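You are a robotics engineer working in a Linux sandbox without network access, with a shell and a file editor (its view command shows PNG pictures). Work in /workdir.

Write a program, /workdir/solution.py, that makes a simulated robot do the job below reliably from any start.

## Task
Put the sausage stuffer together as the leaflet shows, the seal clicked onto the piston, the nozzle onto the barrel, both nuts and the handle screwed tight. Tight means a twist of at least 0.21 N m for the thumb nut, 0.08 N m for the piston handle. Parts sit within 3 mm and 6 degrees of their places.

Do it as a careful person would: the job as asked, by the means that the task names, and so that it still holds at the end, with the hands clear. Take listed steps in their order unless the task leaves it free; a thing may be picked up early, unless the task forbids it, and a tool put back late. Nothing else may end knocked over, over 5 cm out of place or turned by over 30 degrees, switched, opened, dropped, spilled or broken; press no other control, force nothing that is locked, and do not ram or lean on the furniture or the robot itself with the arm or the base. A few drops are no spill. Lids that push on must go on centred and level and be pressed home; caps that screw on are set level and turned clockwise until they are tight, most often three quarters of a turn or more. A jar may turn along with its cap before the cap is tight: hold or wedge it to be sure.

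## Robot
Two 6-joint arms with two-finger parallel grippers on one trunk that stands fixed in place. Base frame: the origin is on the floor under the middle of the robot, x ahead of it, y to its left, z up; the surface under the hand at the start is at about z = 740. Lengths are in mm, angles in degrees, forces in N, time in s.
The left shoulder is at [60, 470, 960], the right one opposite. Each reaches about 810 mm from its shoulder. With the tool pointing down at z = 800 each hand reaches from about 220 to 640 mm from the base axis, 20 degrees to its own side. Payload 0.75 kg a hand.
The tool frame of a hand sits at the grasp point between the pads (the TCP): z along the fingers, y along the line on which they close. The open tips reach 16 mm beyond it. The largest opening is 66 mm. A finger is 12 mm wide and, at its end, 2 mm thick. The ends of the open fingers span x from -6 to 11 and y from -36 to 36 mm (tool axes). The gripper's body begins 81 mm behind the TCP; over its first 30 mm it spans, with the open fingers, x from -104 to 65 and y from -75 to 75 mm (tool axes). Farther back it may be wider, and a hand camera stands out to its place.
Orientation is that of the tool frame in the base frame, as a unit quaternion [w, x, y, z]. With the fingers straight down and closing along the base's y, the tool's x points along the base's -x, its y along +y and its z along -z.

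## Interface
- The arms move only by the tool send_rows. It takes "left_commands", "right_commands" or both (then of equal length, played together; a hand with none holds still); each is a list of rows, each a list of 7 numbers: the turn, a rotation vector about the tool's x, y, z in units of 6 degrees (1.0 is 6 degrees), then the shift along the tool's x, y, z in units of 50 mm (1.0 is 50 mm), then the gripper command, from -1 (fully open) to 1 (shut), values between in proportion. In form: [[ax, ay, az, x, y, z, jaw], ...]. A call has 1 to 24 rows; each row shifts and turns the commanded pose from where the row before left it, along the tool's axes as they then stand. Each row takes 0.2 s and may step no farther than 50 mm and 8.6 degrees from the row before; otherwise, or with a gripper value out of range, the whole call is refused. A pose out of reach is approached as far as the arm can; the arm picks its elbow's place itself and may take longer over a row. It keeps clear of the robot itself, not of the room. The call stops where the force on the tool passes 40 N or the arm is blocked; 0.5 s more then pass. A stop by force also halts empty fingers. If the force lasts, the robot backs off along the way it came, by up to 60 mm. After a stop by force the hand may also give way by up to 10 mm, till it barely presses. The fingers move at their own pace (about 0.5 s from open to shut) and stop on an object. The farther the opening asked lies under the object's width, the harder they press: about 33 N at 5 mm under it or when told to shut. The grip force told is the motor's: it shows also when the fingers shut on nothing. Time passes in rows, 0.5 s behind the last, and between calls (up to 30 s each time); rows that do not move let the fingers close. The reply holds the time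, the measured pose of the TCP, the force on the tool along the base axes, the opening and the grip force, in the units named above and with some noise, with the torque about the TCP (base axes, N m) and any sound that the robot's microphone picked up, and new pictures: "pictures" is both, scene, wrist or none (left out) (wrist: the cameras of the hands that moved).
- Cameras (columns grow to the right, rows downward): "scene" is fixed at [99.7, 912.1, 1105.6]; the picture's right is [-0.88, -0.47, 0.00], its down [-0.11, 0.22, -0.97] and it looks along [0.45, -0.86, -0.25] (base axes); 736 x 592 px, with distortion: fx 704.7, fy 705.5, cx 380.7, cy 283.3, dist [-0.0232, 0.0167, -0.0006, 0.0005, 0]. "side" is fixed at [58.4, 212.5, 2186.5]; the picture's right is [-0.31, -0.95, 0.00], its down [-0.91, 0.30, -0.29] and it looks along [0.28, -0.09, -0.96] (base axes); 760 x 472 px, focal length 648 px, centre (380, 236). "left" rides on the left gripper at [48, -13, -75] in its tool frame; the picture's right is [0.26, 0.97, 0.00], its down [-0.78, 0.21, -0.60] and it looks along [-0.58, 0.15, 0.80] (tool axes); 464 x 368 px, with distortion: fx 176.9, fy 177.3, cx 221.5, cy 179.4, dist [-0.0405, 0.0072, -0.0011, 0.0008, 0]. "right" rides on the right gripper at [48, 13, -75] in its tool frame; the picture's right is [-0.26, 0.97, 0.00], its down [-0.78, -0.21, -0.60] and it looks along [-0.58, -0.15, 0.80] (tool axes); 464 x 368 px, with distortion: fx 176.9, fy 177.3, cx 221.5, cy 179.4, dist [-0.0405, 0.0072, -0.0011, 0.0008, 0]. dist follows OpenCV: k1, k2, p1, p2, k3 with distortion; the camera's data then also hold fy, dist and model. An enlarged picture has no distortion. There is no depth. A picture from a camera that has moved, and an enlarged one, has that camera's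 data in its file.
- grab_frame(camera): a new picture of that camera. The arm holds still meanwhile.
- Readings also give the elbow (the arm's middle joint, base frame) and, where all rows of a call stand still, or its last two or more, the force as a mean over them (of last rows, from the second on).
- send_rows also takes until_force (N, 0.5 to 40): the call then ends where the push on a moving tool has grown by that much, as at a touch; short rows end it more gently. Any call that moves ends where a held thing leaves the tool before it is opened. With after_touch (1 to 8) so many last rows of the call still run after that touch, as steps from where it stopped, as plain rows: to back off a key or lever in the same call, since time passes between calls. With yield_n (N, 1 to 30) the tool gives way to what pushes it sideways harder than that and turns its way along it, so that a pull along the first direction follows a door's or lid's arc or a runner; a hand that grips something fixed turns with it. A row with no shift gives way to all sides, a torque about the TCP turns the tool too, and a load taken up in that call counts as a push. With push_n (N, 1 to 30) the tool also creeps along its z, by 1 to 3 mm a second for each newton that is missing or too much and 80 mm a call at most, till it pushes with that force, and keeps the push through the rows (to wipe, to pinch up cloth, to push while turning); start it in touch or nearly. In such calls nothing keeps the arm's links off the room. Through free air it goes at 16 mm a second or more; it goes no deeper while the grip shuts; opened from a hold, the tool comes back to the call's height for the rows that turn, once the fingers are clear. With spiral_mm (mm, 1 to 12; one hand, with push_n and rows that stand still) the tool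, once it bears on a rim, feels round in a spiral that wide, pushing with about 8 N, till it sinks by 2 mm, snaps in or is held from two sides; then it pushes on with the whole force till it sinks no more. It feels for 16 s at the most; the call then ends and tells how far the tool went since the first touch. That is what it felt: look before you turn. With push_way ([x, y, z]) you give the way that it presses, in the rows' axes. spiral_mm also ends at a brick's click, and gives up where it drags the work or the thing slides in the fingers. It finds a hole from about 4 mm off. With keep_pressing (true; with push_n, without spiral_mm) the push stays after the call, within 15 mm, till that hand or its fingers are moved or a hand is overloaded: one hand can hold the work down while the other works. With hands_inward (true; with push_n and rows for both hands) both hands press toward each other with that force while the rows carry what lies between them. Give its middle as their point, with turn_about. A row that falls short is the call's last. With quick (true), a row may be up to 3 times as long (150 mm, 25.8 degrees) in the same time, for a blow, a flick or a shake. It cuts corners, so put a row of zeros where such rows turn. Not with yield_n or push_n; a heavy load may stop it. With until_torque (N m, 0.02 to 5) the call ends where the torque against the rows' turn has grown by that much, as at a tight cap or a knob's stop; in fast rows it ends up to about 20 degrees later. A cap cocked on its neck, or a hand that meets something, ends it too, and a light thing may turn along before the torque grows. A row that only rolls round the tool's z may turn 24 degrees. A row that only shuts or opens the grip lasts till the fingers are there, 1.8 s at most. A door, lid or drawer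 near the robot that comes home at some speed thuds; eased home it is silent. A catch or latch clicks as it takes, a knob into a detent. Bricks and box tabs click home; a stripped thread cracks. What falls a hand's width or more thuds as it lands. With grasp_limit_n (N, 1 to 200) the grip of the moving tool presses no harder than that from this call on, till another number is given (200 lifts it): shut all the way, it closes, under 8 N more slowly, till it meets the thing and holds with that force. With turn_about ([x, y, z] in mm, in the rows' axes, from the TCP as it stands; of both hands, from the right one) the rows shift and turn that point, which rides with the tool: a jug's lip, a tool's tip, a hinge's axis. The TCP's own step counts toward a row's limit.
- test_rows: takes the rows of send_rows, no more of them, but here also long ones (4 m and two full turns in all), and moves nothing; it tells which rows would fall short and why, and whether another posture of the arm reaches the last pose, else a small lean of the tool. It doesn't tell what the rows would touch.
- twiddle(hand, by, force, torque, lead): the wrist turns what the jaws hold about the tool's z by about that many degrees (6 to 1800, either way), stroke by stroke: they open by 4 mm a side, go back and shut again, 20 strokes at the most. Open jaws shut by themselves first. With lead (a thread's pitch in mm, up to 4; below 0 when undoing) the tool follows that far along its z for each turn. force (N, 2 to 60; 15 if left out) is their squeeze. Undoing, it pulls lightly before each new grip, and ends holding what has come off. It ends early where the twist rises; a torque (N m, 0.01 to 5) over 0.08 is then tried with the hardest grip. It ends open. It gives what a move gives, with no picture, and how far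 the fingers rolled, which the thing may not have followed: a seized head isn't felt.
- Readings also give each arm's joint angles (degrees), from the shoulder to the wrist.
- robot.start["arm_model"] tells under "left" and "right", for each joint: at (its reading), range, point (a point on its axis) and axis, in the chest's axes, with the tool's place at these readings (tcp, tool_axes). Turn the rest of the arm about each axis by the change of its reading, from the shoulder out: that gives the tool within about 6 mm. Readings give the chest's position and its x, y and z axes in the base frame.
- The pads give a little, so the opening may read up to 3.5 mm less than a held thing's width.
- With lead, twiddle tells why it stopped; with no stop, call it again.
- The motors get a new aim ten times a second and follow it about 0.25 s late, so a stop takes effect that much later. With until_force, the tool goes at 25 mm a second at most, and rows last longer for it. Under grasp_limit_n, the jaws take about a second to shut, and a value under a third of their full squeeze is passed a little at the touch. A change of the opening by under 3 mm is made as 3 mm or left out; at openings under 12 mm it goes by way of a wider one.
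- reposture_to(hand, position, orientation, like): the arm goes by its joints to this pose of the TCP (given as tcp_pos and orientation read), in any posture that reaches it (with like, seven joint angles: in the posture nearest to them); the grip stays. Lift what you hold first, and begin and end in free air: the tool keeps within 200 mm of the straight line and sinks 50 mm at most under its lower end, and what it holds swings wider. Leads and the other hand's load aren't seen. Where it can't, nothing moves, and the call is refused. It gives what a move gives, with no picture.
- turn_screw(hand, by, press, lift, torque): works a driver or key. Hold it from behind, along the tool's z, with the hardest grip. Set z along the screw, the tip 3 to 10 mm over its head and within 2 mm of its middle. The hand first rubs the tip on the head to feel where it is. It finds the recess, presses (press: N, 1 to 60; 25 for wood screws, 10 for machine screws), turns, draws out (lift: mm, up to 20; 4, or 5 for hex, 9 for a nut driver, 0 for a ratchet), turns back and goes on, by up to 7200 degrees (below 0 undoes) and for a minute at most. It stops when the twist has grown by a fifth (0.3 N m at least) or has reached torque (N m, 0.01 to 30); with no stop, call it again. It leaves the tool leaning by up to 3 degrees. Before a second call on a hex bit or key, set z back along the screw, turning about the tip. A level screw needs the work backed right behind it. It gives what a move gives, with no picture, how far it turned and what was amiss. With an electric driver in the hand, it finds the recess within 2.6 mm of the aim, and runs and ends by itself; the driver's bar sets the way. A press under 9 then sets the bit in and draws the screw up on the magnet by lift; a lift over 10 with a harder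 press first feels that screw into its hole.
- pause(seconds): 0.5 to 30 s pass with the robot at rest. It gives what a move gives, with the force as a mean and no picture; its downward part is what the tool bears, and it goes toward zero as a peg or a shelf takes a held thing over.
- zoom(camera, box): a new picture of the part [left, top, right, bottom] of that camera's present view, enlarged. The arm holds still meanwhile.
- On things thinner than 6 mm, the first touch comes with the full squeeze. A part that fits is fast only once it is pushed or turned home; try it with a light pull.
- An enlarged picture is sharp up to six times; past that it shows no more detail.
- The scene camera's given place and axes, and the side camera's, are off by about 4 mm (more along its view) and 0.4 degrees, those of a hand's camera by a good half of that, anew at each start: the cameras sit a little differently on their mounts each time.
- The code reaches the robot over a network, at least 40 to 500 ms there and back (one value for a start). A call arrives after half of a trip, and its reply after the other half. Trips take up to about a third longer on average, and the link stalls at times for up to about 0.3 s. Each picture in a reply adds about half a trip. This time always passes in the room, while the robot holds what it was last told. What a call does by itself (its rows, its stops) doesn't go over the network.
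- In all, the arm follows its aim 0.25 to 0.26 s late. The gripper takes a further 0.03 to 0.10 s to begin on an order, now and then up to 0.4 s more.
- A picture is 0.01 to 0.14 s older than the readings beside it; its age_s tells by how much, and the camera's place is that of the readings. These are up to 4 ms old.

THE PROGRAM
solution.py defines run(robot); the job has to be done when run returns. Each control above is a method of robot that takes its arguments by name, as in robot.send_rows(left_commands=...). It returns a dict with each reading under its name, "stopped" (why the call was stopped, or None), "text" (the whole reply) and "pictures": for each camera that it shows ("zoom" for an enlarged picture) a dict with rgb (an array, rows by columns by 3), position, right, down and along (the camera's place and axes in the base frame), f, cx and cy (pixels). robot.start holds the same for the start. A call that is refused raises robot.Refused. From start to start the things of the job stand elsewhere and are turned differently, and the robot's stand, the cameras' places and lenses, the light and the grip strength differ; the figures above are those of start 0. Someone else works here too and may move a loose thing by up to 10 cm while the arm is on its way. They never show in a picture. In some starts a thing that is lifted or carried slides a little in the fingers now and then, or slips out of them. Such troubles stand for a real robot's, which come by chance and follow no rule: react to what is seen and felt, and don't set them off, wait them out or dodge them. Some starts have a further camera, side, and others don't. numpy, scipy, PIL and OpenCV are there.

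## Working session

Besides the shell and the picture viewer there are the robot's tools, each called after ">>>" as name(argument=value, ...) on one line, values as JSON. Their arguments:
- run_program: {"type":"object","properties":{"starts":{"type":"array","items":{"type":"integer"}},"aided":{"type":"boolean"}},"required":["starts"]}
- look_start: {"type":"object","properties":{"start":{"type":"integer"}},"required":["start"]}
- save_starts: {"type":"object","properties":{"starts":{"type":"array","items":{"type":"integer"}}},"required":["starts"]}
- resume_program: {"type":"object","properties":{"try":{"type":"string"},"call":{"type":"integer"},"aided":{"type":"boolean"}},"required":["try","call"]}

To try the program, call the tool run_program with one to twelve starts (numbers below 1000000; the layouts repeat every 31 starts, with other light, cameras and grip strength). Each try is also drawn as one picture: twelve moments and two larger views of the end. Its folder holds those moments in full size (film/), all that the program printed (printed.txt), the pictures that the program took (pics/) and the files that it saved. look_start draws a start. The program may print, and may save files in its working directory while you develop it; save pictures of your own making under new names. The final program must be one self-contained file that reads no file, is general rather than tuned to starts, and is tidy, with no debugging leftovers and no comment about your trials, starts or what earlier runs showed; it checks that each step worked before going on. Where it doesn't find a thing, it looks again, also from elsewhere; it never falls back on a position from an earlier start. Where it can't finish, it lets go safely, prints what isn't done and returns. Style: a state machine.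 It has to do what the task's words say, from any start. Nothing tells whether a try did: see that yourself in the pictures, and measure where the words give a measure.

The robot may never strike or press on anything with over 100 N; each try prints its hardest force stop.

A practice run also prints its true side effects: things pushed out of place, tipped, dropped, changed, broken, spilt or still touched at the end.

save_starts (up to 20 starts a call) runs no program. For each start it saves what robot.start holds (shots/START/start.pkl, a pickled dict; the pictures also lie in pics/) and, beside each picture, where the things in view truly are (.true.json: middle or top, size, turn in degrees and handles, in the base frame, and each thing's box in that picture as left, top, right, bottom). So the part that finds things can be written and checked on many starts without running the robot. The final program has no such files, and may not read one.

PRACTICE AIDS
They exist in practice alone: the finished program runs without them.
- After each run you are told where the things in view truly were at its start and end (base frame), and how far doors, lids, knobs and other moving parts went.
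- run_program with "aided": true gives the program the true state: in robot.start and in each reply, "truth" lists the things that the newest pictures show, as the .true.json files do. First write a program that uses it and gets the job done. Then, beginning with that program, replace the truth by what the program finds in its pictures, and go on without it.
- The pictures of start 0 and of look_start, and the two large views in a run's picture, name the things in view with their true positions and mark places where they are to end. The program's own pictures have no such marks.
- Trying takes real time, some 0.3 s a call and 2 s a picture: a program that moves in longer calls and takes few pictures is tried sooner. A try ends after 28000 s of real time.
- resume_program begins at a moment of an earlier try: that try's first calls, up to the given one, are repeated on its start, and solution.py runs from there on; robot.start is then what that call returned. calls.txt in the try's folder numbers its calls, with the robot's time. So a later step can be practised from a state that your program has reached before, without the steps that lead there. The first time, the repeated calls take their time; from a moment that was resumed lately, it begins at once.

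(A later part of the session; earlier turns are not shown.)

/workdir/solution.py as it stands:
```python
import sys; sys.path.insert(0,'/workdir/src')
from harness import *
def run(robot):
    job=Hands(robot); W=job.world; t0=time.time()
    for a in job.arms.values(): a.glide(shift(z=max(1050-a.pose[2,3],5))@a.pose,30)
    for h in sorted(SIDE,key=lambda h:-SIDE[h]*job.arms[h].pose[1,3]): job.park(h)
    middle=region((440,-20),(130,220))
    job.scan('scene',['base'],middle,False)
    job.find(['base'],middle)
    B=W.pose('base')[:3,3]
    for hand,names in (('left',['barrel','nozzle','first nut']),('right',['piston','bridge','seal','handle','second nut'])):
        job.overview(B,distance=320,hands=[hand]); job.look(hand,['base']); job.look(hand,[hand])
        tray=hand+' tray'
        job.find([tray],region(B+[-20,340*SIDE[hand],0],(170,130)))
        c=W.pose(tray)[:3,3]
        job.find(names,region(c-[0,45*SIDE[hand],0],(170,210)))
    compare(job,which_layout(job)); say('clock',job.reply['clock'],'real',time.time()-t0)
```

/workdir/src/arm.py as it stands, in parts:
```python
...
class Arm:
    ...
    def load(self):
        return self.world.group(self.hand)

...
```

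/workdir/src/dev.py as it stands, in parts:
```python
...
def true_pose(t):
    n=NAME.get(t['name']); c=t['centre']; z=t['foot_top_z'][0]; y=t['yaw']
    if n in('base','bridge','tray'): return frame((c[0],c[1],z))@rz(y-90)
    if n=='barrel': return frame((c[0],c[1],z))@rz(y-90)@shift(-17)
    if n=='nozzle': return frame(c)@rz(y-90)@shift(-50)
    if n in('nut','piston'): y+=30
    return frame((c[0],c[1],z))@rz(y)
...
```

```bash
cd /workdir; cat > t15.py <<'E'
import sys; sys.path.insert(0,'src')
from dev import *
L=pickle.load(open('layouts.pkl','rb'))
rel={}
for k in range(31):
    B=true_pose(L[k]['stuffer base'][0])
    trays=sorted([true_pose(t) for t in L[k]['parts tray'] if t['centre'][0]<560],key=lambda T:-T[1,3])
    rel.setdefault('base',[]).append(B[:2,3])
    if len(trays)<2: print(k,'trays',len(trays)); continue
    for n,T in zip(('lt','rt'),trays):
        rel.setdefault(n,[]).append(T[:2,3]); rel.setdefault(n+'-base',[]).append(T[:2,3]-B[:2,3])
    for n in ('stuffer barrel','sausage nozzle','stuffer piston','piston seal','guide bridge','thumb nut','piston handle'):
        for t in L[k].get(n,[]):
            T=true_pose(t); s=int(T[1,3]<B[1,3])
            rel.setdefault(n+str(s),[]).append(T[:2,3]-trays[s][:2,3])
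for n,v in rel.items(): v=np.array(v); print(n,len(v),v.min(0).round(),v.max(0).round())
E
python3 t15.py
```

```text
base 31 [ 362. -191.] [524. 154.]
lt 31 [328. 112.] [505. 507.]
lt-base 31 [-120.  268.] [ 47. 402.]
rt 31 [ 319. -522.] [ 498. -201.]
rt-base 31 [-115. -388.] [  36. -286.]
stuffer barrel0 31 [71. 40.] [92. 72.]
sausage nozzle0 31 [-25. -76.] [  3. -70.]
stuffer piston1 31 [-138. -106.] [ 97. -12.]
piston seal1 31 [-117.    6.] [ 93. 111.]
guide bridge1 31 [-103.  -36.] [12. 36.]
thumb nut0 31 [-145.  -80.] [132. 152.]
thumb nut1 31 [-145. -119.] [ 70. 212.]
piston handle1 31 [-174.  -69.] [ 93. 203.]
```

```bash
cd /workdir; for r in 028_start55 031_start55 032_start35; do echo "#### $r"; cat runs/$r/solution.py; done; grep -v '^  pic' runs/031_start55/log.txt | cut -c1-220 | tail -50
```

```text
#### 028_start55
import sys; sys.path.insert(0,'/workdir/src')
from harness import *
def run(robot):
    job=load(robot,'/workdir/runs/026_start55/state_nutheld.pkl'); W=job.world; STATE['calls']=178
    for a in job.arms.values(): a.note(robot.start)
    hand='right'; a=job.arms['right']; a.lose_aim(); a.aim=forward(hand,a.q+a.sag); name='right nut'
    say(robot.start['text'][:1300])
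    # reset the command by a harmless stop-free trick: assume aim = measured + sag
    y=min((75,-75),key=lambda y:apply(W.pose('base'),(0,y,0))[1])
    seat=shift(0,y,164)@rz(yaw_of(W.relative(name,'base')[0]))
    tool,d=bring(job,hand,name,'base',seat,UP,8,(.3,.3,.6,1,1,99),30)
    save(job,'nuthover')
    for z in (8,6,4):
        a.push(tool(z),step=6); rel(job,name,'base','push %d'%z)
    save(job,'nuton')
    for k in range(3):
        r=job.call('twiddle',hand=hand,by=720,force=15,torque=0.3,lead=1.25); say(r['text'][:900]); status(job,hand,'twiddled'); a.aim=read_pose(r,hand); 
        W.put(name,shift(0,y,167),(.5,.5,3,2,2,20),'base')
        job.look(hand,[name],ball(apply(W.pose('base'),(0,y,172)),30)); job.look('scene',[name],ball(apply(W.pose('base'),(0,y,172)),30)); rel(job,name,'base')
#### 031_start55
import sys; sys.path.insert(0,'/workdir/src')
from harness import *
def run(robot):
    t0=time.time()
    job=load(robot,'/workdir/runs/030_start55/state_seated.pkl'); W=job.world
    hand='right'; a=job.arms['right']; name='right nut'; y=75
    s=-SIDE[hand]; near=ball(apply(W.pose('base'),(0,y,172)),30)
    def st(tag): say(tag,'q5 %.1f'%a.q[5],'lag %.2f'%a.lag[5],'pos',np.round(apply(inv(W.pose('base')),a.pose[:3,3]),1),'F',a.force,'M %.2f'%a.torque[2],'grip',job.reply['right_gripper_force'],a.opening,'t',job.reply['clock'],'real',os.popen('date +%T').read().strip())
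    def centre(p,tol=1.2):
        goal=frame(p,swing(a.pose[:3,2],-UP)@a.pose[:3,:3]); a.settle(goal,tol)
    def see(z):
        W.put(name,shift(0,y,z),(.5,.5,1,1,1,20),'base'); job.look(hand,[name],near); job.look('scene',[name],near); rel(job,name,'base')
    st('start'); a.jaws(44); a.roll(120); centre(apply(W.pose('base'),(0,y,186))); see(164)
    a.jaws(0,grasp_limit_n=200); a.jaws(0); st('hard')
    for k in range(10):
        a.roll(2 if k<2 else 6); st('step')
    a.roll(-1); a.jaws(44); see(164); a.glide(shift(z=45)@a.pose)
    save(job,'nut1')
    name='handle'
    hand,a,grasp,seat=fetch(job,name,'piston',[shift(0,0,ROD_TOP)@rz(r) for r in range(0,360,20)],UP,9,['piston'])
    save(job,'handleheld')
    tool,d=bring(job,hand,name,'piston',seat,UP,9,(.3,.3,.6,1,1,99),45)
    inhand(job,hand,name,grasp)
    for z in (8,6,5):
        a.push(tool(z),step=6); rel(job,name,'piston','push %d'%z)
    save(job,'handleon')
    near=ball(apply(W.pose('piston'),(0,0,185)),55); z=184
    a.jaws(0,grasp_limit_n=15); st('grip')
    for k in range(4):
        q5=a.q[5]; done=a.roll(max(90-s*a.q[5],30),until_torque=.15); st('fwd %s'%done); z-=abs(a.q[5]-q5)/360*1.25
        job.let_go(hand,name,'piston',46); p=apply(W.pose('piston'),(0,0,z+25)); centre(p+26*UP,4); a.roll(-180); st('above')
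        W.loosen(name,(.5,.5,1,1,1,3)); W.loosen('piston',(.5,.5,.1,.2,.2,20)); job.look(hand,[name],near); job.look('scene',[name,'piston'],near); rel(job,name,'base','z %.1f'%(z+23)); rel(job,'piston','base')
        centre(p); a.jaws(0); W.attach(name,hand); st('grip')
    save(job,'handle4')
#### 032_start35
import sys; sys.path.insert(0,'/workdir/src')
from harness import *
def run(robot):
    job=Hands(robot); W=job.world; seed(job,robot.start)
    a=job.arms['right']
    a.travel(tool_frame((330,-250,950),180))
    def test(T,w):
        rows=[];cur=a.aim
        for G in (frame(T[:3,3]+[0,0,180],T),T):
            d=untwist(inv(cur)@G); rows.append([*map(float,d[3:]/6),*map(float,d[:3]/50),1-2*w/66]); cur=G
        return robot.test_rows(right_commands=rows)['text']
    for w in (66,30):
      a.jaws(w)
      for y in (-250,-392):
        for side in (180,90,0):
            for x in range(290,190,-8):
                t=test(tool_frame((x,y,765),side),w)
                if 'short' in t and 'no row' not in t.lower() or 'robot' in t: break
            say(w,y,side,x,t[:230].replace('\n',' / '))
    job.park('right'); calibrate(job,'left'); job.park('left'); calibrate(job,'right'); job.look('scene',['base'])
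    for y,move in ((75,(-90,0,0)),(-75,(-90,-40,0)),(75,(40,-30,0))):
        hand,grasp,_=job.choose('base',[[]],grasps=post_grasps(y)); a=job.arms[hand]; job.park(OTHER[hand])
        say('DRAG',hand,fmt(grasp.pose))
        B=W.pose('base'); job.go(hand,B@grasp.pose@shift(z=-45),grasp.opening); job.look(hand,['base'])
        B=W.pose('base'); a.glide(B@grasp.pose); a.settle(B@grasp.pose,1.2); a.jaws(0); a.jaws(0); status(job,hand,'gripped')
        T0=a.pose; move=np.array(move,float); d=unit(move)
        path=a.line(frame(move)@T0,6); a.follow(path[:1]*3+path,[4*d,8*d,11*d]+[13*d]*len(path)); status(job,hand,'dragged')
        a.push(a.pose); status(job,hand,'eased'); went=a.pose[:3,3]-T0[:3,3]; a.jaws(34); a.glide(a.pose@shift(z=-45))
        r=job.call('grab_frame',camera='scene'); t=true_pose(STATE['truth']['stuffer base'])
        say('went',went,'from',fmt(B),'to',fmt(t),'post',apply(t,(0,y,0))-apply(B,(0,y,0)))
        W.put('base',t,(2,2,.2,.2,.2,2)); job.look(hand,['base'])
start q5 -144.7 lag 0.00 pos [ -2.   78.4 186. ] F [0.8 0.7 0.2] M -0.30 grip 14.2 27.5 t 415.2 real 15:07:00
 right nut in base (1.2 75.0 163.2 | yaw 3.8 tilt 0.2) sd [0.3 0.2 0.3 0.3 0.3 0.4] F  call 253
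hard q5 -26.3 lag 1.19 pos [  0.5  74.4 186.2] F [-2.84 -3.05  0.1 ] M -0.07 grip 32.7 27.5 t 428.2 real 15:07:16
step q5 -24.6 lag 1.46 pos [  0.4  74.6 186.1] F [-3.5 -3.4 -0.5] M 0.00 grip 32.3 27.2 t 429.4 real 15:07:19
step q5 -23.0 lag 1.89 pos [  0.2  74.5 186.1] F [-0.9 -1.9  3.9] M 0.21 grip 32.1 26.9 t 430.4 real 15:07:22
step q5 -17.5 lag 2.43 pos [ -0.1  74.5 186.2] F [-2.7 -4.1  0.4] M 0.49 grip 32.0 26.9 t 431.3 real 15:07:24
step q5 -11.6 lag 2.47 pos [ -0.2  74.6 186.2] F [-2.4 -3.6 -0.4] M 0.56 grip 32.1 26.9 t 432.3 real 15:07:26
step q5 -6.0 lag 2.85 pos [ -0.1  75.  186.1] F [-1.5 -4.  -0.3] M 0.68 grip 32.1 26.9 t 433.3 real 15:07:28
step q5 -0.4 lag 3.32 pos [ -0.3  75.2 186.1] F [ 0.9 -1.8  2.3] M 0.82 grip 32.3 27.2 t 434.2 real 15:07:30
step q5 5.8 lag 3.11 pos [ -1.   75.4 186.2] F [-0.2 -2.4  0. ] M 0.87 grip 32.1 28.2 t 435.2 real 15:07:32
step q5 11.5 lag 3.36 pos [ -0.8  75.7 186. ] F [ 1.2 -0.9  2.8] M 1.02 grip 32.2 28.5 t 436.1 real 15:07:35
step q5 17.0 lag 3.86 pos [ -0.9  75.9 186.1] F [ 0.3 -4.5  1.3] M 1.18 grip 32.1 28.5 t 437.1 real 15:07:37
step q5 24.0 lag 2.92 pos [ -1.4  76.2 186. ] F [1.4 0.1 4.6] M 0.70 grip 31.9 29.4 t 438.1 real 15:07:39
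 right nut in base (1.1 75.0 163.1 | yaw 29.8 tilt 0.2) sd [0.4 0.2 0.3 0.3 0.3 0.4] F  call 269
SAVED nut1 at call 270
```

```bash
cd /workdir; for r in 029_start55 030_start55; do echo "#### $r"; cat runs/$r/solution.py;  grep -v '^  pic' runs/$r/log.txt | cut -c1-200 | tail -42; done; cat runs/031_start55/printed.txt | tail; grep -l SEAL_PRESSES runs/*/solution.py
```

```text
#### 029_start55
import sys; sys.path.insert(0,'/workdir/src')
from harness import *
def run(robot):
    job=load(robot,'/workdir/runs/028_start55/state_nuton.pkl'); W=job.world
    hand='right'; a=job.arms['right']; name='right nut'; y=75
    s=-SIDE[hand]; near=ball(apply(W.pose('base'),(0,y,172)),30)
    def st(tag): say(tag,'q5 %.1f'%a.q[5],'lag %.2f'%a.lag[5],'pos',np.round(apply(inv(W.pose('base')),a.pose[:3,3]),1),'F',a.force,'M',a.torque,'grip',job.reply['right_gripper_force'],a.opening,'t',job.reply['clock'])
    st('start')
    a.jaws(0,grasp_limit_n=12); st('grip')
    for k in range(12):
        done=a.roll(150-s*a.q[5],until_torque=.15); st('fwd %s'%done)
        if not done: break
        a.jaws(42); a.roll(-300); 
        if k%2==0:
            W.put(name,shift(0,y,170.5-k*1.04),(.5,.5,1.5,1,1,20),'base'); job.look(hand,[name],near); rel(job,name,'base')
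        a.play([shift(z=-1.04)@a.aim]); a.jaws(0); st('grip')
    save(job,'seated')
    a.jaws(42); a.roll(-60-s*a.q[5]); W.put(name,shift(0,y,164),(.5,.5,1.5,1,1,20),'base'); job.look(hand,[name],near); rel(job,name,'base')
    a.jaws(0,grasp_limit_n=200); a.jaws(0); st('hard')
    for k in range(14):
        a.roll(3); st('step')
    a.roll(-3); st('back'); a.roll(-3); st('back'); a.roll(-3); st('back'); a.roll(-3); st('back')
start q5 51.8 lag -0.43 pos [  0.8  74.9 191.7] F [-0.33  0.43  5.62] M [-0.18 -0.05 -0.06] grip 32.0 30.7 t 310.5
grip q5 51.7 lag -0.42 pos [  0.5  74.9 191.5] F [-0.23  1.31  7.95] M [-0.05  0.04 -0.07] grip 13.9 31.4 t 312.0
fwd True q5 149.2 lag 0.37 pos [  0.4  75.3 191.4] F [-4.9 -3.6  2.4] M [ 0.05 -0.07  0.08] grip 14.4 31.4 t 313.8
 right nut in base (0.4 75.3 171.7 | yaw -15.4 tilt 0.2) sd [0.4 0.4 0.7 0.4 0.4 0.4] F  call 194
grip q5 -149.8 lag -0.56 pos [ -2.   75.9 186.2] F [0.41 1.42 1.45] M [-0.01 -0.03 -0.06] grip 9.3 29.8 t 322.0
fwd True q5 149.3 lag 0.18 pos [ -1.1  74.2 184.7] F [-2.5 -0.9 -0.8] M [ 0.07 -0.01  0.04] grip 9.5 29.1 t 325.8
grip q5 -150.1 lag -0.43 pos [  0.1  75.3 183.3] F [-0.56  0.37  1.2 ] M [-0.02 -0.06 -0.07] grip 9.6 28.5 t 333.8
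fwd True q5 149.2 lag 0.41 pos [ -0.3  74.9 182.9] F [-1.7 -0.8 -0.9] M [ 0.11 -0.11  0.12] grip 9.9 25.0 t 338.5
 right nut in base (0.3 75.1 169.7 | yaw 12.2 tilt 0.5) sd [0.4 0.4 0.7 0.4 0.4 0.5] F  call 205
grip q5 -150.0 lag -0.39 pos [ -1.5  75.6 182.8] F [1.   1.52 2.2 ] M [-0.03  0.   -0.04] grip 9.8 25.3 t 347.1
fwd True q5 148.9 lag 0.70 pos [ -0.9  74.4 183. ] F [-2.3 -2.5  1. ] M [ 0.18 -0.1   0.08] grip 10.7 25.3 t 352.2
grip q5 -149.6 lag -0.75 pos [ -8.6  80.9 184.7] F [7.57 7.54 0.36] M [ 0.12 -0.16 -0.08] grip 9.5 23.7 t 360.9
  call 213 send_rows stopped in row 6 (right hand): the torque grew by the amount asked; the commanded pose is now the measured one stopped in row 6 (right hand): the torque grew by the amount asked; 
fwd False q5 -70.6 lag 0.00 pos [  3.6  94.6 180.4] F [-3.2 -2.5 -0.4] M [ 0.02 -0.08  0.02] grip 4.4 17.6 t 362.7
SAVED seated at call 213
 right nut in base (-0.0 74.9 167.2 | yaw 13.3 tilt 0.3) sd [0.4 0.4 0.7 0.3 0.4 0.4] F  call 216
hard q5 -60.3 lag 0.45 pos [  4.7  95.8 181.9] F [-5.98 -7.11  3.42] M [ 0.22 -0.08  0.23] grip 31.4 13.8 t 367.4
step q5 -57.9 lag 1.01 pos [  6.1  95.5 181.7] F [ -8.8 -10.5  -0.1] M [ 0.11 -0.21  0.26] grip 31.7 13.8 t 368.6
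step q5 -54.9 lag 1.05 pos [  7.1  95.8 181.7] F [ -8.1 -10.7   4.6] M [0.1  0.01 0.27] grip 31.9 13.4 t 369.6
  call 221 send_rows stopped in row 1 (right hand): the held thing left the tool; the commanded pose is now the measured one stopped in row 1 (right hand): the held thing left the tool; the commanded 
step q5 -51.4 lag 0.00 pos [  1.6 102.5 182.5] F [-1.1 -1.7 -0.9] M [ 0.05 -0.03  0.01] grip 25.2 0.0 t 371.1
step q5 -49.1 lag 0.66 pos [  1.5 102.9 182.4] F [0.4 0.7 2.4] M [0.01 0.04 0.09] grip 24.5 0.0 t 372.1
step q5 -46.0 lag 0.56 pos [  1.5 103.7 182.3] F [1.1 0.2 1.8] M [0.02 0.05 0.06] grip 25.4 0.0 t 373.0
step q5 -43.2 lag 0.80 pos [  1.7 104.1 182.2] F [0.8 0.1 2.4] M [0.02 0.06 0.08] grip 24.8 0.0 t 374.0
step q5 -40.1 lag 0.67 pos [  2.2 103.8 183.1] F [-0.3 -2.4  0.3] M [ 0.06 -0.01  0.03] grip 25.2 0.0 t 374.9
step q5 -37.0 lag 0.63 pos [  2.3 104.  183.2] F [-1.7 -2.3 -0.2] M [ 0.01 -0.02  0.1 ] grip 25.2 0.0 t 375.9
step q5 -34.1 lag 0.66 pos [  2.3 104.3 183.2] F [ 0.7 -1.   3. ] M [0.03 0.03 0.1 ] grip 24.8 0.0 t 376.9
step q5 -30.9 lag 0.50 pos [  2.  104.7 183. ] F [-0.5 -2.3  2.2] M [ 0.   -0.05  0.06] grip 24.7 0.0 t 377.8
step q5 -27.8 lag 0.36 pos [  1.8 104.8 182.9] F [-0.7 -2.2  1.8] M [0.05 0.   0.07] grip 25.4 0.0 t 378.8
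step q5 -24.9 lag 0.50 pos [  1.9 104.9 182.9] F [-0.1 -1.8  1. ] M [0.04 0.04 0.07] grip 24.9 0.0 t 379.8
step q5 -21.8 lag 0.42 pos [  1.9 105.  182.9] F [-0.7  0.1  0.9] M [ 0.   -0.04  0.06] grip 25.2 0.0 t 380.7
step q5 -18.9 lag 0.48 pos [  0.7 104.7 182.9] F [2.  2.2 0.9] M [-0.03  0.02  0.03] grip 25.1 0.0 t 381.7
back q5 -21.2 lag -0.22 pos [  2.2 104.8 182.8] F [-1.  -1.9 -0.4] M [-0.04  0.01 -0.07] grip 25.4 0.0 t 382.7
back q5 -24.0 lag -0.35 pos [  1.3 104.7 182.8] F [1.1 0.8 1.1] M [0.04 0.01 0.02] grip 25.5 0.0 t 383.7
back q5 -26.9 lag -0.48 pos [  2.3 105.  183. ] F [-1.9 -2.4 -1.4] M [ 0.01 -0.03 -0.03] grip 25.5 0.0 t 384.6
back q5 -29.9 lag -0.53 pos [  0.8 105.  182.8] F [ 1.6  0.8 -0.4] M [-0.03 -0.02 -0.06] grip 24.9 0.0 t 385.6
#### 030_start55
import sys; sys.path.insert(0,'/workdir/src')
from harness import *
def run(robot):
    job=load(robot,'/workdir/runs/028_start55/state_nuton.pkl'); W=job.world
    hand='right'; a=job.arms['right']; name='right nut'; y=75
    s=-SIDE[hand]; near=ball(apply(W.pose('base'),(0,y,172)),30)
    def st(tag): say(tag,'q5 %.1f'%a.q[5],'lag %.2f'%a.lag[5],'pos',np.round(apply(inv(W.pose('base')),a.pose[:3,3]),1),'F',a.force,'M',a.torque,'grip',job.reply['right_gripper_force'],a.opening,'t',job.reply['clock'])
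    def centre(z):
        p=apply(W.pose('base'),(0,y,z+22)); goal=frame(p,swing(a.pose[:3,2],-UP)@a.pose[:3,:3]); a.settle(goal,1.2)
    st('start')
    a.jaws(0,grasp_limit_n=15); st('grip'); z=171.7
    for k in range(12):
        q5=a.q[5]; done=a.roll(150-s*a.q[5],until_torque=.15); st('fwd %s'%done); z-=abs(a.q[5]-q5)/360*1.25
        if not done: break
        a.jaws(44); a.roll(-300); centre(z)
        if k%3==0:
            W.put(name,shift(0,y,z),(.5,.5,1,1,1,20),'base'); job.look(hand,[name],near); rel(job,name,'base','z %.1f'%z)
        a.jaws(0); st('grip')
    save(job,'seated')
    a.jaws(44); a.roll(-60-s*a.q[5]); centre(z); W.put(name,shift(0,y,164),(.5,.5,1.5,1,1,20),'base'); job.look(hand,[name],near); job.look('scene',[name],near); rel(job,name,'base')
    a.jaws(0,grasp_limit_n=200); a.jaws(0); st('hard')
    for k in range(12):
        a.roll(2); st('step')
    for k in range(6):
        a.roll(-2); st('back')
fwd True q5 149.1 lag 0.43 pos [  0.4  75.3 191.5] F [-5.  -3.6  2.3] M [ 0.05 -0.11  0.08] grip 17.3 31.0 t 313.8
z 171.4 right nut in base (0.4 75.2 171.7 | yaw -15.5 tilt 0.3) sd [0.4 0.4 0.6 0.4 0.3 0.4] F  call 198
grip q5 -148.9 lag -0.18 pos [ -0.8  75.7 194.7] F [ 0.64  0.71 -0.87] M [ 0.04 -0.08  0.06] grip 15.4 31.4 t 325.4
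fwd True q5 149.1 lag 0.75 pos [ -0.5  75.  194.3] F [ 1.   0.8 -3.5] M [ 0.03 -0.06  0.07] grip 15.2 31.4 t 328.8
grip q5 -149.7 lag -0.23 pos [ -0.4  75.4 193.3] F [ 2.39  3.09 -0.15] M [ 0.01  0.   -0.01] grip 15.8 31.0 t 337.6
fwd True q5 149.6 lag 0.19 pos [ -0.2  74.5 192.5] F [2.8 4.6 0.5] M [ 0.01 -0.01  0.05] grip 15.3 31.0 t 341.4
grip q5 -149.6 lag 0.03 pos [ -1.9  76.4 191.1] F [-0.23 -1.34  0.29] M [ 0.06 -0.02 -0.01] grip 14.0 30.1 t 350.2
fwd True q5 149.3 lag 0.76 pos [ -3.2  71.7 189.5] F [3.5 4.4 0.3] M [0.1  0.   0.07] grip 15.5 27.2 t 354.6
z 168.3 right nut in base (0.4 75.1 168.5 | yaw 14.3 tilt 0.2) sd [0.4 0.4 0.6 0.4 0.4 0.4] F  call 218
grip q5 -149.0 lag -0.44 pos [ -0.7  75.1 190.8] F [-0.53  0.    0.47] M [0.02 0.1  0.01] grip 14.6 27.5 t 365.4
fwd True q5 149.1 lag 0.46 pos [ -0.4  74.7 190. ] F [-0.9  1.  -0.3] M [0.1  0.2  0.08] grip 13.9 27.2 t 369.0
grip q5 -149.0 lag -0.22 pos [  1.1  74.9 189.1] F [1.99 2.83 0.04] M [-0.11  0.06  0.04] grip 15.7 27.2 t 377.8
fwd True q5 149.1 lag 0.68 pos [  1.6  75.8 188.4] F [-0.6 -1.3 -0.3] M [-0.14 -0.19  0.08] grip 15.1 27.2 t 381.4
grip q5 -149.3 lag 0.06 pos [ -0.3  75.7 188.2] F [-1.86 -3.41  0.34] M [0.   0.01 0.06] grip 15.0 27.5 t 389.3
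fwd True q5 149.6 lag 0.44 pos [ -0.2  74.5 187.3] F [-1.3 -2.   1.6] M [-0.05  0.13  0.05] grip 15.6 27.2 t 392.9
z 165.1 right nut in base (0.5 75.1 165.6 | yaw 13.5 tilt 0.6) sd [0.4 0.4 0.6 0.4 0.4 0.4] F  call 236
grip q5 -149.4 lag -0.21 pos [  1.3  74.6 186.9] F [2.44 2.93 0.  ] M [ 0.1  -0.09  0.04] grip 16.2 27.2 t 402.4
fwd True q5 149.1 lag 0.71 pos [  2.9  76.2 186.2] F [0.6 0.1 0.5] M [-0.13  0.13  0.18] grip 15.6 27.2 t 406.0
grip q5 -149.8 lag -0.11 pos [ -1.3  77.1 186.1] F [-1.96 -2.4   0.86] M [-0.22  0.03  0.04] grip 15.7 27.2 t 414.1
  call 243 send_rows stopped in row 2 (right hand): the torque grew by the amount asked; the commanded pose is now the measured one stopped in row 2 (right hand): the torque grew by the amount asked; 
fwd False q5 -144.7 lag 0.00 pos [ -2.   78.4 186. ] F [0.8 0.7 0.2] M [ 0.04  0.01 -0.3 ] grip 14.2 27.5 t 415.2
SAVED seated at call 243
 right nut in base (1.2 75.0 163.2 | yaw 3.8 tilt 0.4) sd [0.3 0.3 0.3 0.3 0.3 0.4] F  call 251
hard q5 -61.0 lag 1.58 pos [  1.   73.9 186.5] F [-0.53  0.67  6.76] M [-0.11  0.21  0.1 ] grip 32.1 30.7 t 425.9
step q5 -59.8 lag 2.39 pos [  1.   73.9 186.6] F [0.5 0.2 5. ] M [-0.16  0.1   0.38] grip 31.7 30.7 t 426.9
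step q5 -58.0 lag 2.50 pos [  0.9  73.8 186.6] F [ 0.7 -0.3  3.8] M [-0.12  0.2   0.42] grip 32.2 30.7 t 427.8
step q5 -56.1 lag 2.65 pos [  0.9  73.9 186.6] F [ 0.2 -1.   4. ] M [-0.08  0.1   0.43] grip 32.1 30.7 t 428.8
step q5 -53.6 lag 2.16 pos [  0.7  73.9 186.5] F [0.6 1.3 7.3] M [-0.05  0.21  0.48] grip 32.0 30.7 t 429.7
step q5 -52.0 lag 2.56 pos [  0.8  73.9 186.5] F [1.4 0.  4.3] M [-0.04 -0.05  0.53] grip 31.9 30.7 t 430.7
step q5 -49.8 lag 2.30 pos [  0.7  73.7 186.5] F [ 1.5 -1.   2.4] M [-0.05  0.03  0.56] grip 31.8 30.7 t 431.7
step q5 -47.9 lag 2.48 pos [  0.6  73.7 186.5] F [-0.5 -1.3  3.6] M [-0.06  0.03  0.5 ] grip 32.6 31.0 t 432.7
step q5 -45.7 lag 2.21 pos [  0.5  73.6 186.5] F [ 0.3 -0.2  4. ] M [-0.08  0.04  0.48] grip 32.2 31.0 t 433.7
step q5 -43.9 lag 2.40 pos [  0.7  73.9 186.6] F [-0.7 -2.9  0.8] M [ 0.07 -0.09  0.43] grip 31.8 31.0 t 434.6
step q5 -41.6 lag 2.11 pos [  0.4  73.7 186.5] F [ 0.9 -0.5  4.1] M [-0.03  0.    0.4 ] grip 32.3 31.0 t 435.6
step q5 -39.7 lag 2.22 pos [  0.4  74.  186.5] F [-1.8 -2.3  1. ] M [ 0.03 -0.03  0.38] grip 32.0 31.0 t 436.6
step q5 -37.7 lag 2.27 pos [  0.3  73.9 186.4] F [0.7 0.2 3.5] M [-0.05 -0.01  0.34] grip 31.7 31.0 t 437.5
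back q5 -37.5 lag 0.08 pos [  0.3  73.9 186.4] F [0.  1.6 4.9] M [-0.06  0.2  -0.19] grip 31.9 31.0 t 438.5
back q5 -39.4 lag -0.03 pos [  0.3  73.9 186.4] F [-0.9 -0.2  1.6] M [ 0.03 -0.08 -0.43] grip 31.6 31.0 t 439.5
back q5 -41.2 lag -0.25 pos [  0.5  74.  186.3] F [-1.3  0.7  3.5] M [ 0.07  0.03 -0.42] grip 31.7 31.0 t 440.4
back q5 -43.6 lag 0.11 pos [  0.7  74.1 186.3] F [-2.4 -0.1  1.5] M [-0.02 -0.08 -0.37] grip 32.0 31.0 t 441.5
back q5 -45.5 lag 0.01 pos [  0.5  73.8 186.2] F [-0.1  2.6  7.3] M [-0.05  0.12 -0.34] grip 31.8 31.0 t 442.5
back q5 -47.4 lag -0.01 pos [  0.6  73.7 186.2] F [-0.7  1.1  3. ] M [ 0.03 -0.01 -0.34] grip 32.5 31.0 t 443.4
  File "<frozen runpy>", line 88, in _run_code
  File "solution.py", line 20, in run
    hand,a,grasp,seat=fetch(job,name,'piston',[shift(0,0,ROD_TOP)@rz(r) for r in range(0,360,20)],UP,9,['piston'])
                      ~~~~~^^^^^^^^^^^^^^^^^^^^^^^^^^^^^^^^^^^^^^^^^^^^^^^^^^^^^^^^^^^^^^^^^^^^^^^^^^^^^^^^^^^^^^^
  File "/workdir/src/harness.py", line 86, in fetch
    hand,grasp,way=job.choose(name,[[B@frame(x*out)@s for x in (0,entry+16)] for s in seats],hands,mating=mating)
    ^^^^^^^^^^^^^^
TypeError: cannot unpack non-iterable NoneType object
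```

```bash
cd /workdir; for r in 022_start55 023_start55 024_start55 025_start55 026_start55 027_start55; do echo "#### $r"; tail -n +3 runs/$r/solution.py | cut -c1-260; done; sed -n '/^def fetch/,$p' src_old/harness.py | head -30
```

```text
#### 022_start55
def run(robot):
    job=load(robot,'/workdir/runs/021_start55/state_nozzle.pkl'); W=job.world
    W.put('nozzle',frame((262,-52,753))@rz(-145),(3,3,3,3,3,3))
    job.park('left')
    a=job.arms['right']
    job.measure('piston','right',np.eye(4),(1.5,1.5,1.5,1,1,9),free=['right'])
    hand,a,grasp,seat=fetch(job,'seal','piston',[shift(z=19)@rz(r) for r in range(0,360,20)],UP,170,['piston'])
    save(job,'sealheld')
    tool,d=bring(job,hand,'seal','piston',seat,UP,170,(1,1,1.5,1.5,1.5,99))
    inhand(job,hand,'seal',grasp)
    a.glide(tool(20),10); job.look(hand,['piston','seal']); rel(job,'seal','piston')
    a.glide(tool(8)); job.measure('seal','piston',np.eye(4),(.3,.3,.4,.5,.5,99),ball(apply(W.pose('piston'),(0,0,20)),45)); rel(job,'seal','piston'); inhand(job,hand,'seal',grasp)
    a.settle(tool(4),.6,W.relative('seal',hand)[0][:3,3],d); rel(job,'seal','piston')
    save(job,'sealhover')
    for z,f in ((-1,0),(-4,0),(-4,3)):
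        a.push(tool(z),f*d); rel(job,'seal','piston','push')
    a.push(a.pose)
    job.let_go(hand,'seal','piston',14); a.glide(shift(z=20)@a.pose)
    W.loosen('seal',(1.5,1.5,4,4,4,1)); W.loosen('piston',(2,2,.1,.1,.1,2)); job.look(hand,['piston','seal'],ball(apply(W.pose('piston'),(0,0,20)),45)); job.look('scene',['piston','seal'],ball(apply(W.pose('piston'),(0,0,20)),45)); rel(job,'seal','piston')
    save(job,'sealon')
#### 023_start55
def run(robot):
    job=Hands(robot); W=job.world; seed(job,robot.start)
    job.park('right'); calibrate(job,'left'); job.park('left'); calibrate(job,'right'); job.look('scene',['base'])
    hand,a,grasp,seat=fetch(job,'barrel','base',[shift(z=CUP_FLOOR)],UP,34,['base'])
    tool,d=bring(job,hand,'barrel','base',seat,UP,34,(.4,.4,.8,.4,.4,.6),70)
    a.push(tool(-1),3*d); rel(job,'barrel','base','in'); a.push(a.pose)
    job.let_go(hand,'barrel','base',20); a.glide(shift(z=45)@a.pose); W.loosen('barrel',(.5,.5,.5,.3,.3,.5)); job.look(hand,['barrel'])
    job.park('left'); save(job,'barrel')
    a=job.arms['right']
    job.measure('piston','right',np.eye(4),(1.5,1.5,1.5,1,1,9),free=['right'])
    hand,a,grasp,seat=fetch(job,'seal','piston',[shift(z=17)@rz(r) for r in range(0,360,20)],UP,172,['piston'])
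    save(job,'sealheld')
    tool,d=bring(job,hand,'seal','piston',seat,UP,172,(1,1,1.5,1.5,1.5,99))
    inhand(job,hand,'seal',grasp)
    a.glide(tool(22),10); job.look(hand,['piston','seal']); rel(job,'seal','piston')
    near=ball(apply(W.pose('piston'),(0,0,20)),45)
    a.glide(tool(10)); job.measure('seal','piston',np.eye(4),(.3,.3,.4,.5,.5,99),near); rel(job,'seal','piston'); inhand(job,hand,'seal',grasp)
    a.settle(tool(6),.6,W.relative('seal',hand)[0][:3,3],d); rel(job,'seal','piston')
    save(job,'sealhover')
    a.push(tool(0)); rel(job,'seal','piston','push')
    job.let_go(hand,'seal','piston',14); a.glide(shift(z=15)@a.pose); a.glide(a.pose@shift(z=-45))
    W.loosen('seal',(1.5,1.5,4,4,4,1)); W.loosen('piston',(2,2,.1,.1,.1,2)); job.look(hand,['piston','seal'],near); job.look('scene',['piston','seal'],near); rel(job,'seal','piston')
    save(job,'sealon')
    hand,grasp,_=job.choose('seal',[[]],[hand],grasps=seal_presses()); say('PRESS lean %.0f'%(180-tilt_of(grasp.pose)),fmt(grasp.pose))
    def tool(z): return W.pose('piston')@shift(z=z)@rz(yaw_of(W.relative('seal','piston')[0]))@grasp.pose
    job.go(hand,tool(30)@shift(z=-45),64); a.glide(tool(28)); job.look(hand,['piston','seal'],near); job.look(hand,[hand]); a.settle(tool(24),1,loose=UP)
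    save(job,'presshover')
    for z,f in ((16,0),(12,0),(8,0),(8,6),(8,12),(8,18)):
        a.push(tool(z),-f*UP); status(job,hand,'press z=%.1f'%(inv(W.pose('piston'))@a.pose@inv(grasp.pose))[2,3])
        if 'heard' in job.reply['text']: break
    a.push(tool(30))
    W.loosen('seal',(1.5,1.5,6,4,4,1)); W.loosen('piston',(2,2,.1,.1,.1,2)); job.look(hand,['piston','seal'],near); job.look('scene',['piston','seal'],near); rel(job,'seal','piston')
    a.glide(a.pose@shift(z=-45)); save(job,'sealed')
#### 024_start55
def run(robot):
    job=load(robot,'/workdir/runs/023_start55/state_sealed.pkl'); W=job.world
    hand,a,grasp,seat=fetch(job,'piston','barrel',[shift(z=3)@rz(r) for r in range(0,360,15)],UP,107,['barrel'])
    save(job,'pistonheld')
    tool,d=bring(job,hand,'piston','barrel',seat,UP,107,(.5,.5,1,.5,.5,99),55)
    inhand(job,hand,'piston',grasp)
    save(job,'pistonhover')
    for z in (98,80,50,20,4,0,-2):
        a.push(tool(z),step=6); rel(job,'piston','barrel','push %d'%z)
    a.push(a.pose)
    job.let_go(hand,'piston','barrel',36); a.glide(a.pose@shift(z=-50))
    W.loosen('piston',(1,1,2,.5,.5,3)); job.measure('piston','barrel',shift(z=175),(.4,.4,.6,1,1,3),ball(apply(W.pose('piston'),(0,0,150)),50)); rel(job,'piston','barrel')
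    save(job,'piston')
    hand,a,grasp,seat=fetch(job,'bridge','base',[shift(z=POST_SHOULDER)@rz(r) for r in (0,180)],UP,54,['base','piston'])
    save(job,'bridgeheld')
    tool,d=bring(job,hand,'bridge','base',seat,UP,54,(.5,.5,1,.5,.5,.4),95,(0,0,180))
    inhand(job,hand,'bridge',grasp); rel(job,'bridge','piston')
    save(job,'bridgehover')
    for z in (48,42,34,26):
        a.push(tool(z),step=6); rel(job,'bridge','base','push %d'%z)
    job.measure('bridge','base',np.eye(4),(.3,.3,1,.5,.5,.2),ball(apply(W.pose('base'),(0,0,165)),95),free=[OTHER[hand]]); rel(job,'bridge','base')
    a.settle(tool(23),.5,W.relative('bridge',hand)[0][:3,3],d); rel(job,'bridge','base','settled')
    for z in (16,8,0,-2):
        a.push(tool(z),step=6); rel(job,'bridge','base','push %d'%z)
    a.push(a.pose)
    job.let_go(hand,'bridge','base',52); a.glide(a.pose@shift(z=-70))
    W.loosen('bridge',(1,1,2,.5,.5,.5)); job.look(hand,['bridge']); job.look('scene',['bridge']); rel(job,'bridge','base')
    save(job,'bridge')
#### 025_start55
def run(robot):
    job=load(robot,'/workdir/runs/024_start55/state_piston.pkl'); W=job.world
    hand,a,grasp,seat=fetch(job,'bridge','base',[shift(z=POST_SHOULDER)@rz(r) for r in (0,180)],UP,54,['base','piston'])
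    save(job,'bridgeheld')
    tool,d=bring(job,hand,'bridge','base',seat,UP,54,(.5,.5,1,.5,.5,.4),95,(0,0,180))
    inhand(job,hand,'bridge',grasp); rel(job,'bridge','piston')
    save(job,'bridgehover')
    for z in (48,42,34,26):
        a.push(tool(z),step=6); rel(job,'bridge','base','push %d'%z)
    job.measure('bridge','base',np.eye(4),(.3,.3,1,.5,.5,.2),ball(apply(W.pose('base'),(0,0,165)),95),free=[OTHER[hand]]); rel(job,'bridge','base')
    a.settle(tool(23),.5,W.relative('bridge',hand)[0][:3,3],d); rel(job,'bridge','base','settled')
    for z in (16,8,0,-2):
        a.push(tool(z),step=6); rel(job,'bridge','base','push %d'%z)
    a.push(a.pose)
    job.let_go(hand,'bridge','base',52); a.glide(a.pose@shift(z=-70))
    W.loosen('bridge',(1,1,2,.5,.5,.5)); job.look(hand,['bridge']); job.look('scene',['bridge']); rel(job,'bridge','base')
    save(job,'bridge')
#### 026_start55
def run(robot):
    job=load(robot,'/workdir/runs/025_start55/state_bridge.pkl'); W=job.world
    name='right nut'
    y=min((75,-75),key=lambda y:apply(W.pose('base'),(0,y,0))[1])
    hand,a,grasp,seat=fetch(job,name,'base',[shift(0,y,164)@rz(r) for r in range(0,360,20)],UP,8,['base','bridge'])
    save(job,'nutheld')
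    tool,d=bring(job,hand,name,'base',seat,UP,8,(.3,.3,.6,1,1,99),30)
    inhand(job,hand,name,grasp)
    save(job,'nuthover')
    for z in (8,6,4):
        a.push(tool(z),step=6); rel(job,name,'base','push %d'%z)
    save(job,'nuton')
    for k in range(3):
        r=job.call('twiddle',hand=hand,by=720,force=15,torque=0.3,lead=1.25); say(r['text'][:900]); status(job,hand,'twiddled'); a.aim=read_pose(r,hand); 
        W.put(name,shift(0,y,167),(.5,.5,3,2,2,20),'base')
        job.look(hand,[name],ball(apply(W.pose('base'),(0,y,172)),30)); job.look('scene',[name],ball(apply(W.pose('base'),(0,y,172)),30)); rel(job,name,'base')
#### 027_start55
def run(robot):
    job=load(robot,'/workdir/runs/026_start55/state_nutheld.pkl'); W=job.world; STATE['calls']=178
    for a in job.arms.values(): a.note(robot.start)
    a=job.arms['right']; a.aim=read_pose(robot.start,'right'); say(robot.start['text'][:300])
    W.put('right nut',frame((482,-77,740))@rz(114),(5,5,.3,.3,.3,15))
    name='right nut'
    y=min((75,-75),key=lambda y:apply(W.pose('base'),(0,y,0))[1])
    hand,a,grasp,seat=fetch(job,name,'base',[shift(0,y,164)@rz(r) for r in range(0,360,20)],UP,8,['base','bridge'])
    save(job,'nutheld')
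    tool,d=bring(job,hand,name,'base',seat,UP,8,(.3,.3,.6,1,1,99),30)
    inhand(job,hand,name,grasp)
    save(job,'nuthover')
    for z in (8,6,4):
        a.push(tool(z),step=6); rel(job,name,'base','push %d'%z)
    save(job,'nuton')
    for k in range(3):
        r=job.call('twiddle',hand=hand,by=720,force=15,torque=0.3,lead=1.25); say(r['text'][:900]); status(job,hand,'twiddled'); a.aim=read_pose(r,hand); 
        W.put(name,shift(0,y,167),(.5,.5,3,2,2,20),'base')
        job.look(hand,[name],ball(apply(W.pose('base'),(0,y,172)),30)); job.look('scene',[name],ball(apply(W.pose('base'),(0,y,172)),30)); rel(job,name,'base')
def fetch(job,name,target,seats,out,entry,mating,hands=tuple(SIDE)):
    W=job.world; B=W.pose(target); out=np.array(out,float)
    hand,grasp,way=job.choose(name,[[B@frame(x*out)@s for x in (0,entry+16)] for s in seats],hands,mating=mating)
    say('TAKE',name,hand,'lean %.0f'%(180-tilt_of(grasp.pose)),fmt(grasp.pose)); a=job.arms[hand]
    job.park(OTHER[hand])
    job.take(hand,name,grasp); status(job,hand,'taken')
    a.glide(shift(z=40)@a.pose); status(job,hand,'lifted')
    job.look(hand,[name]); inhand(job,hand,name,grasp)
    return hand,a,grasp,inv(B)@way[0]
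```

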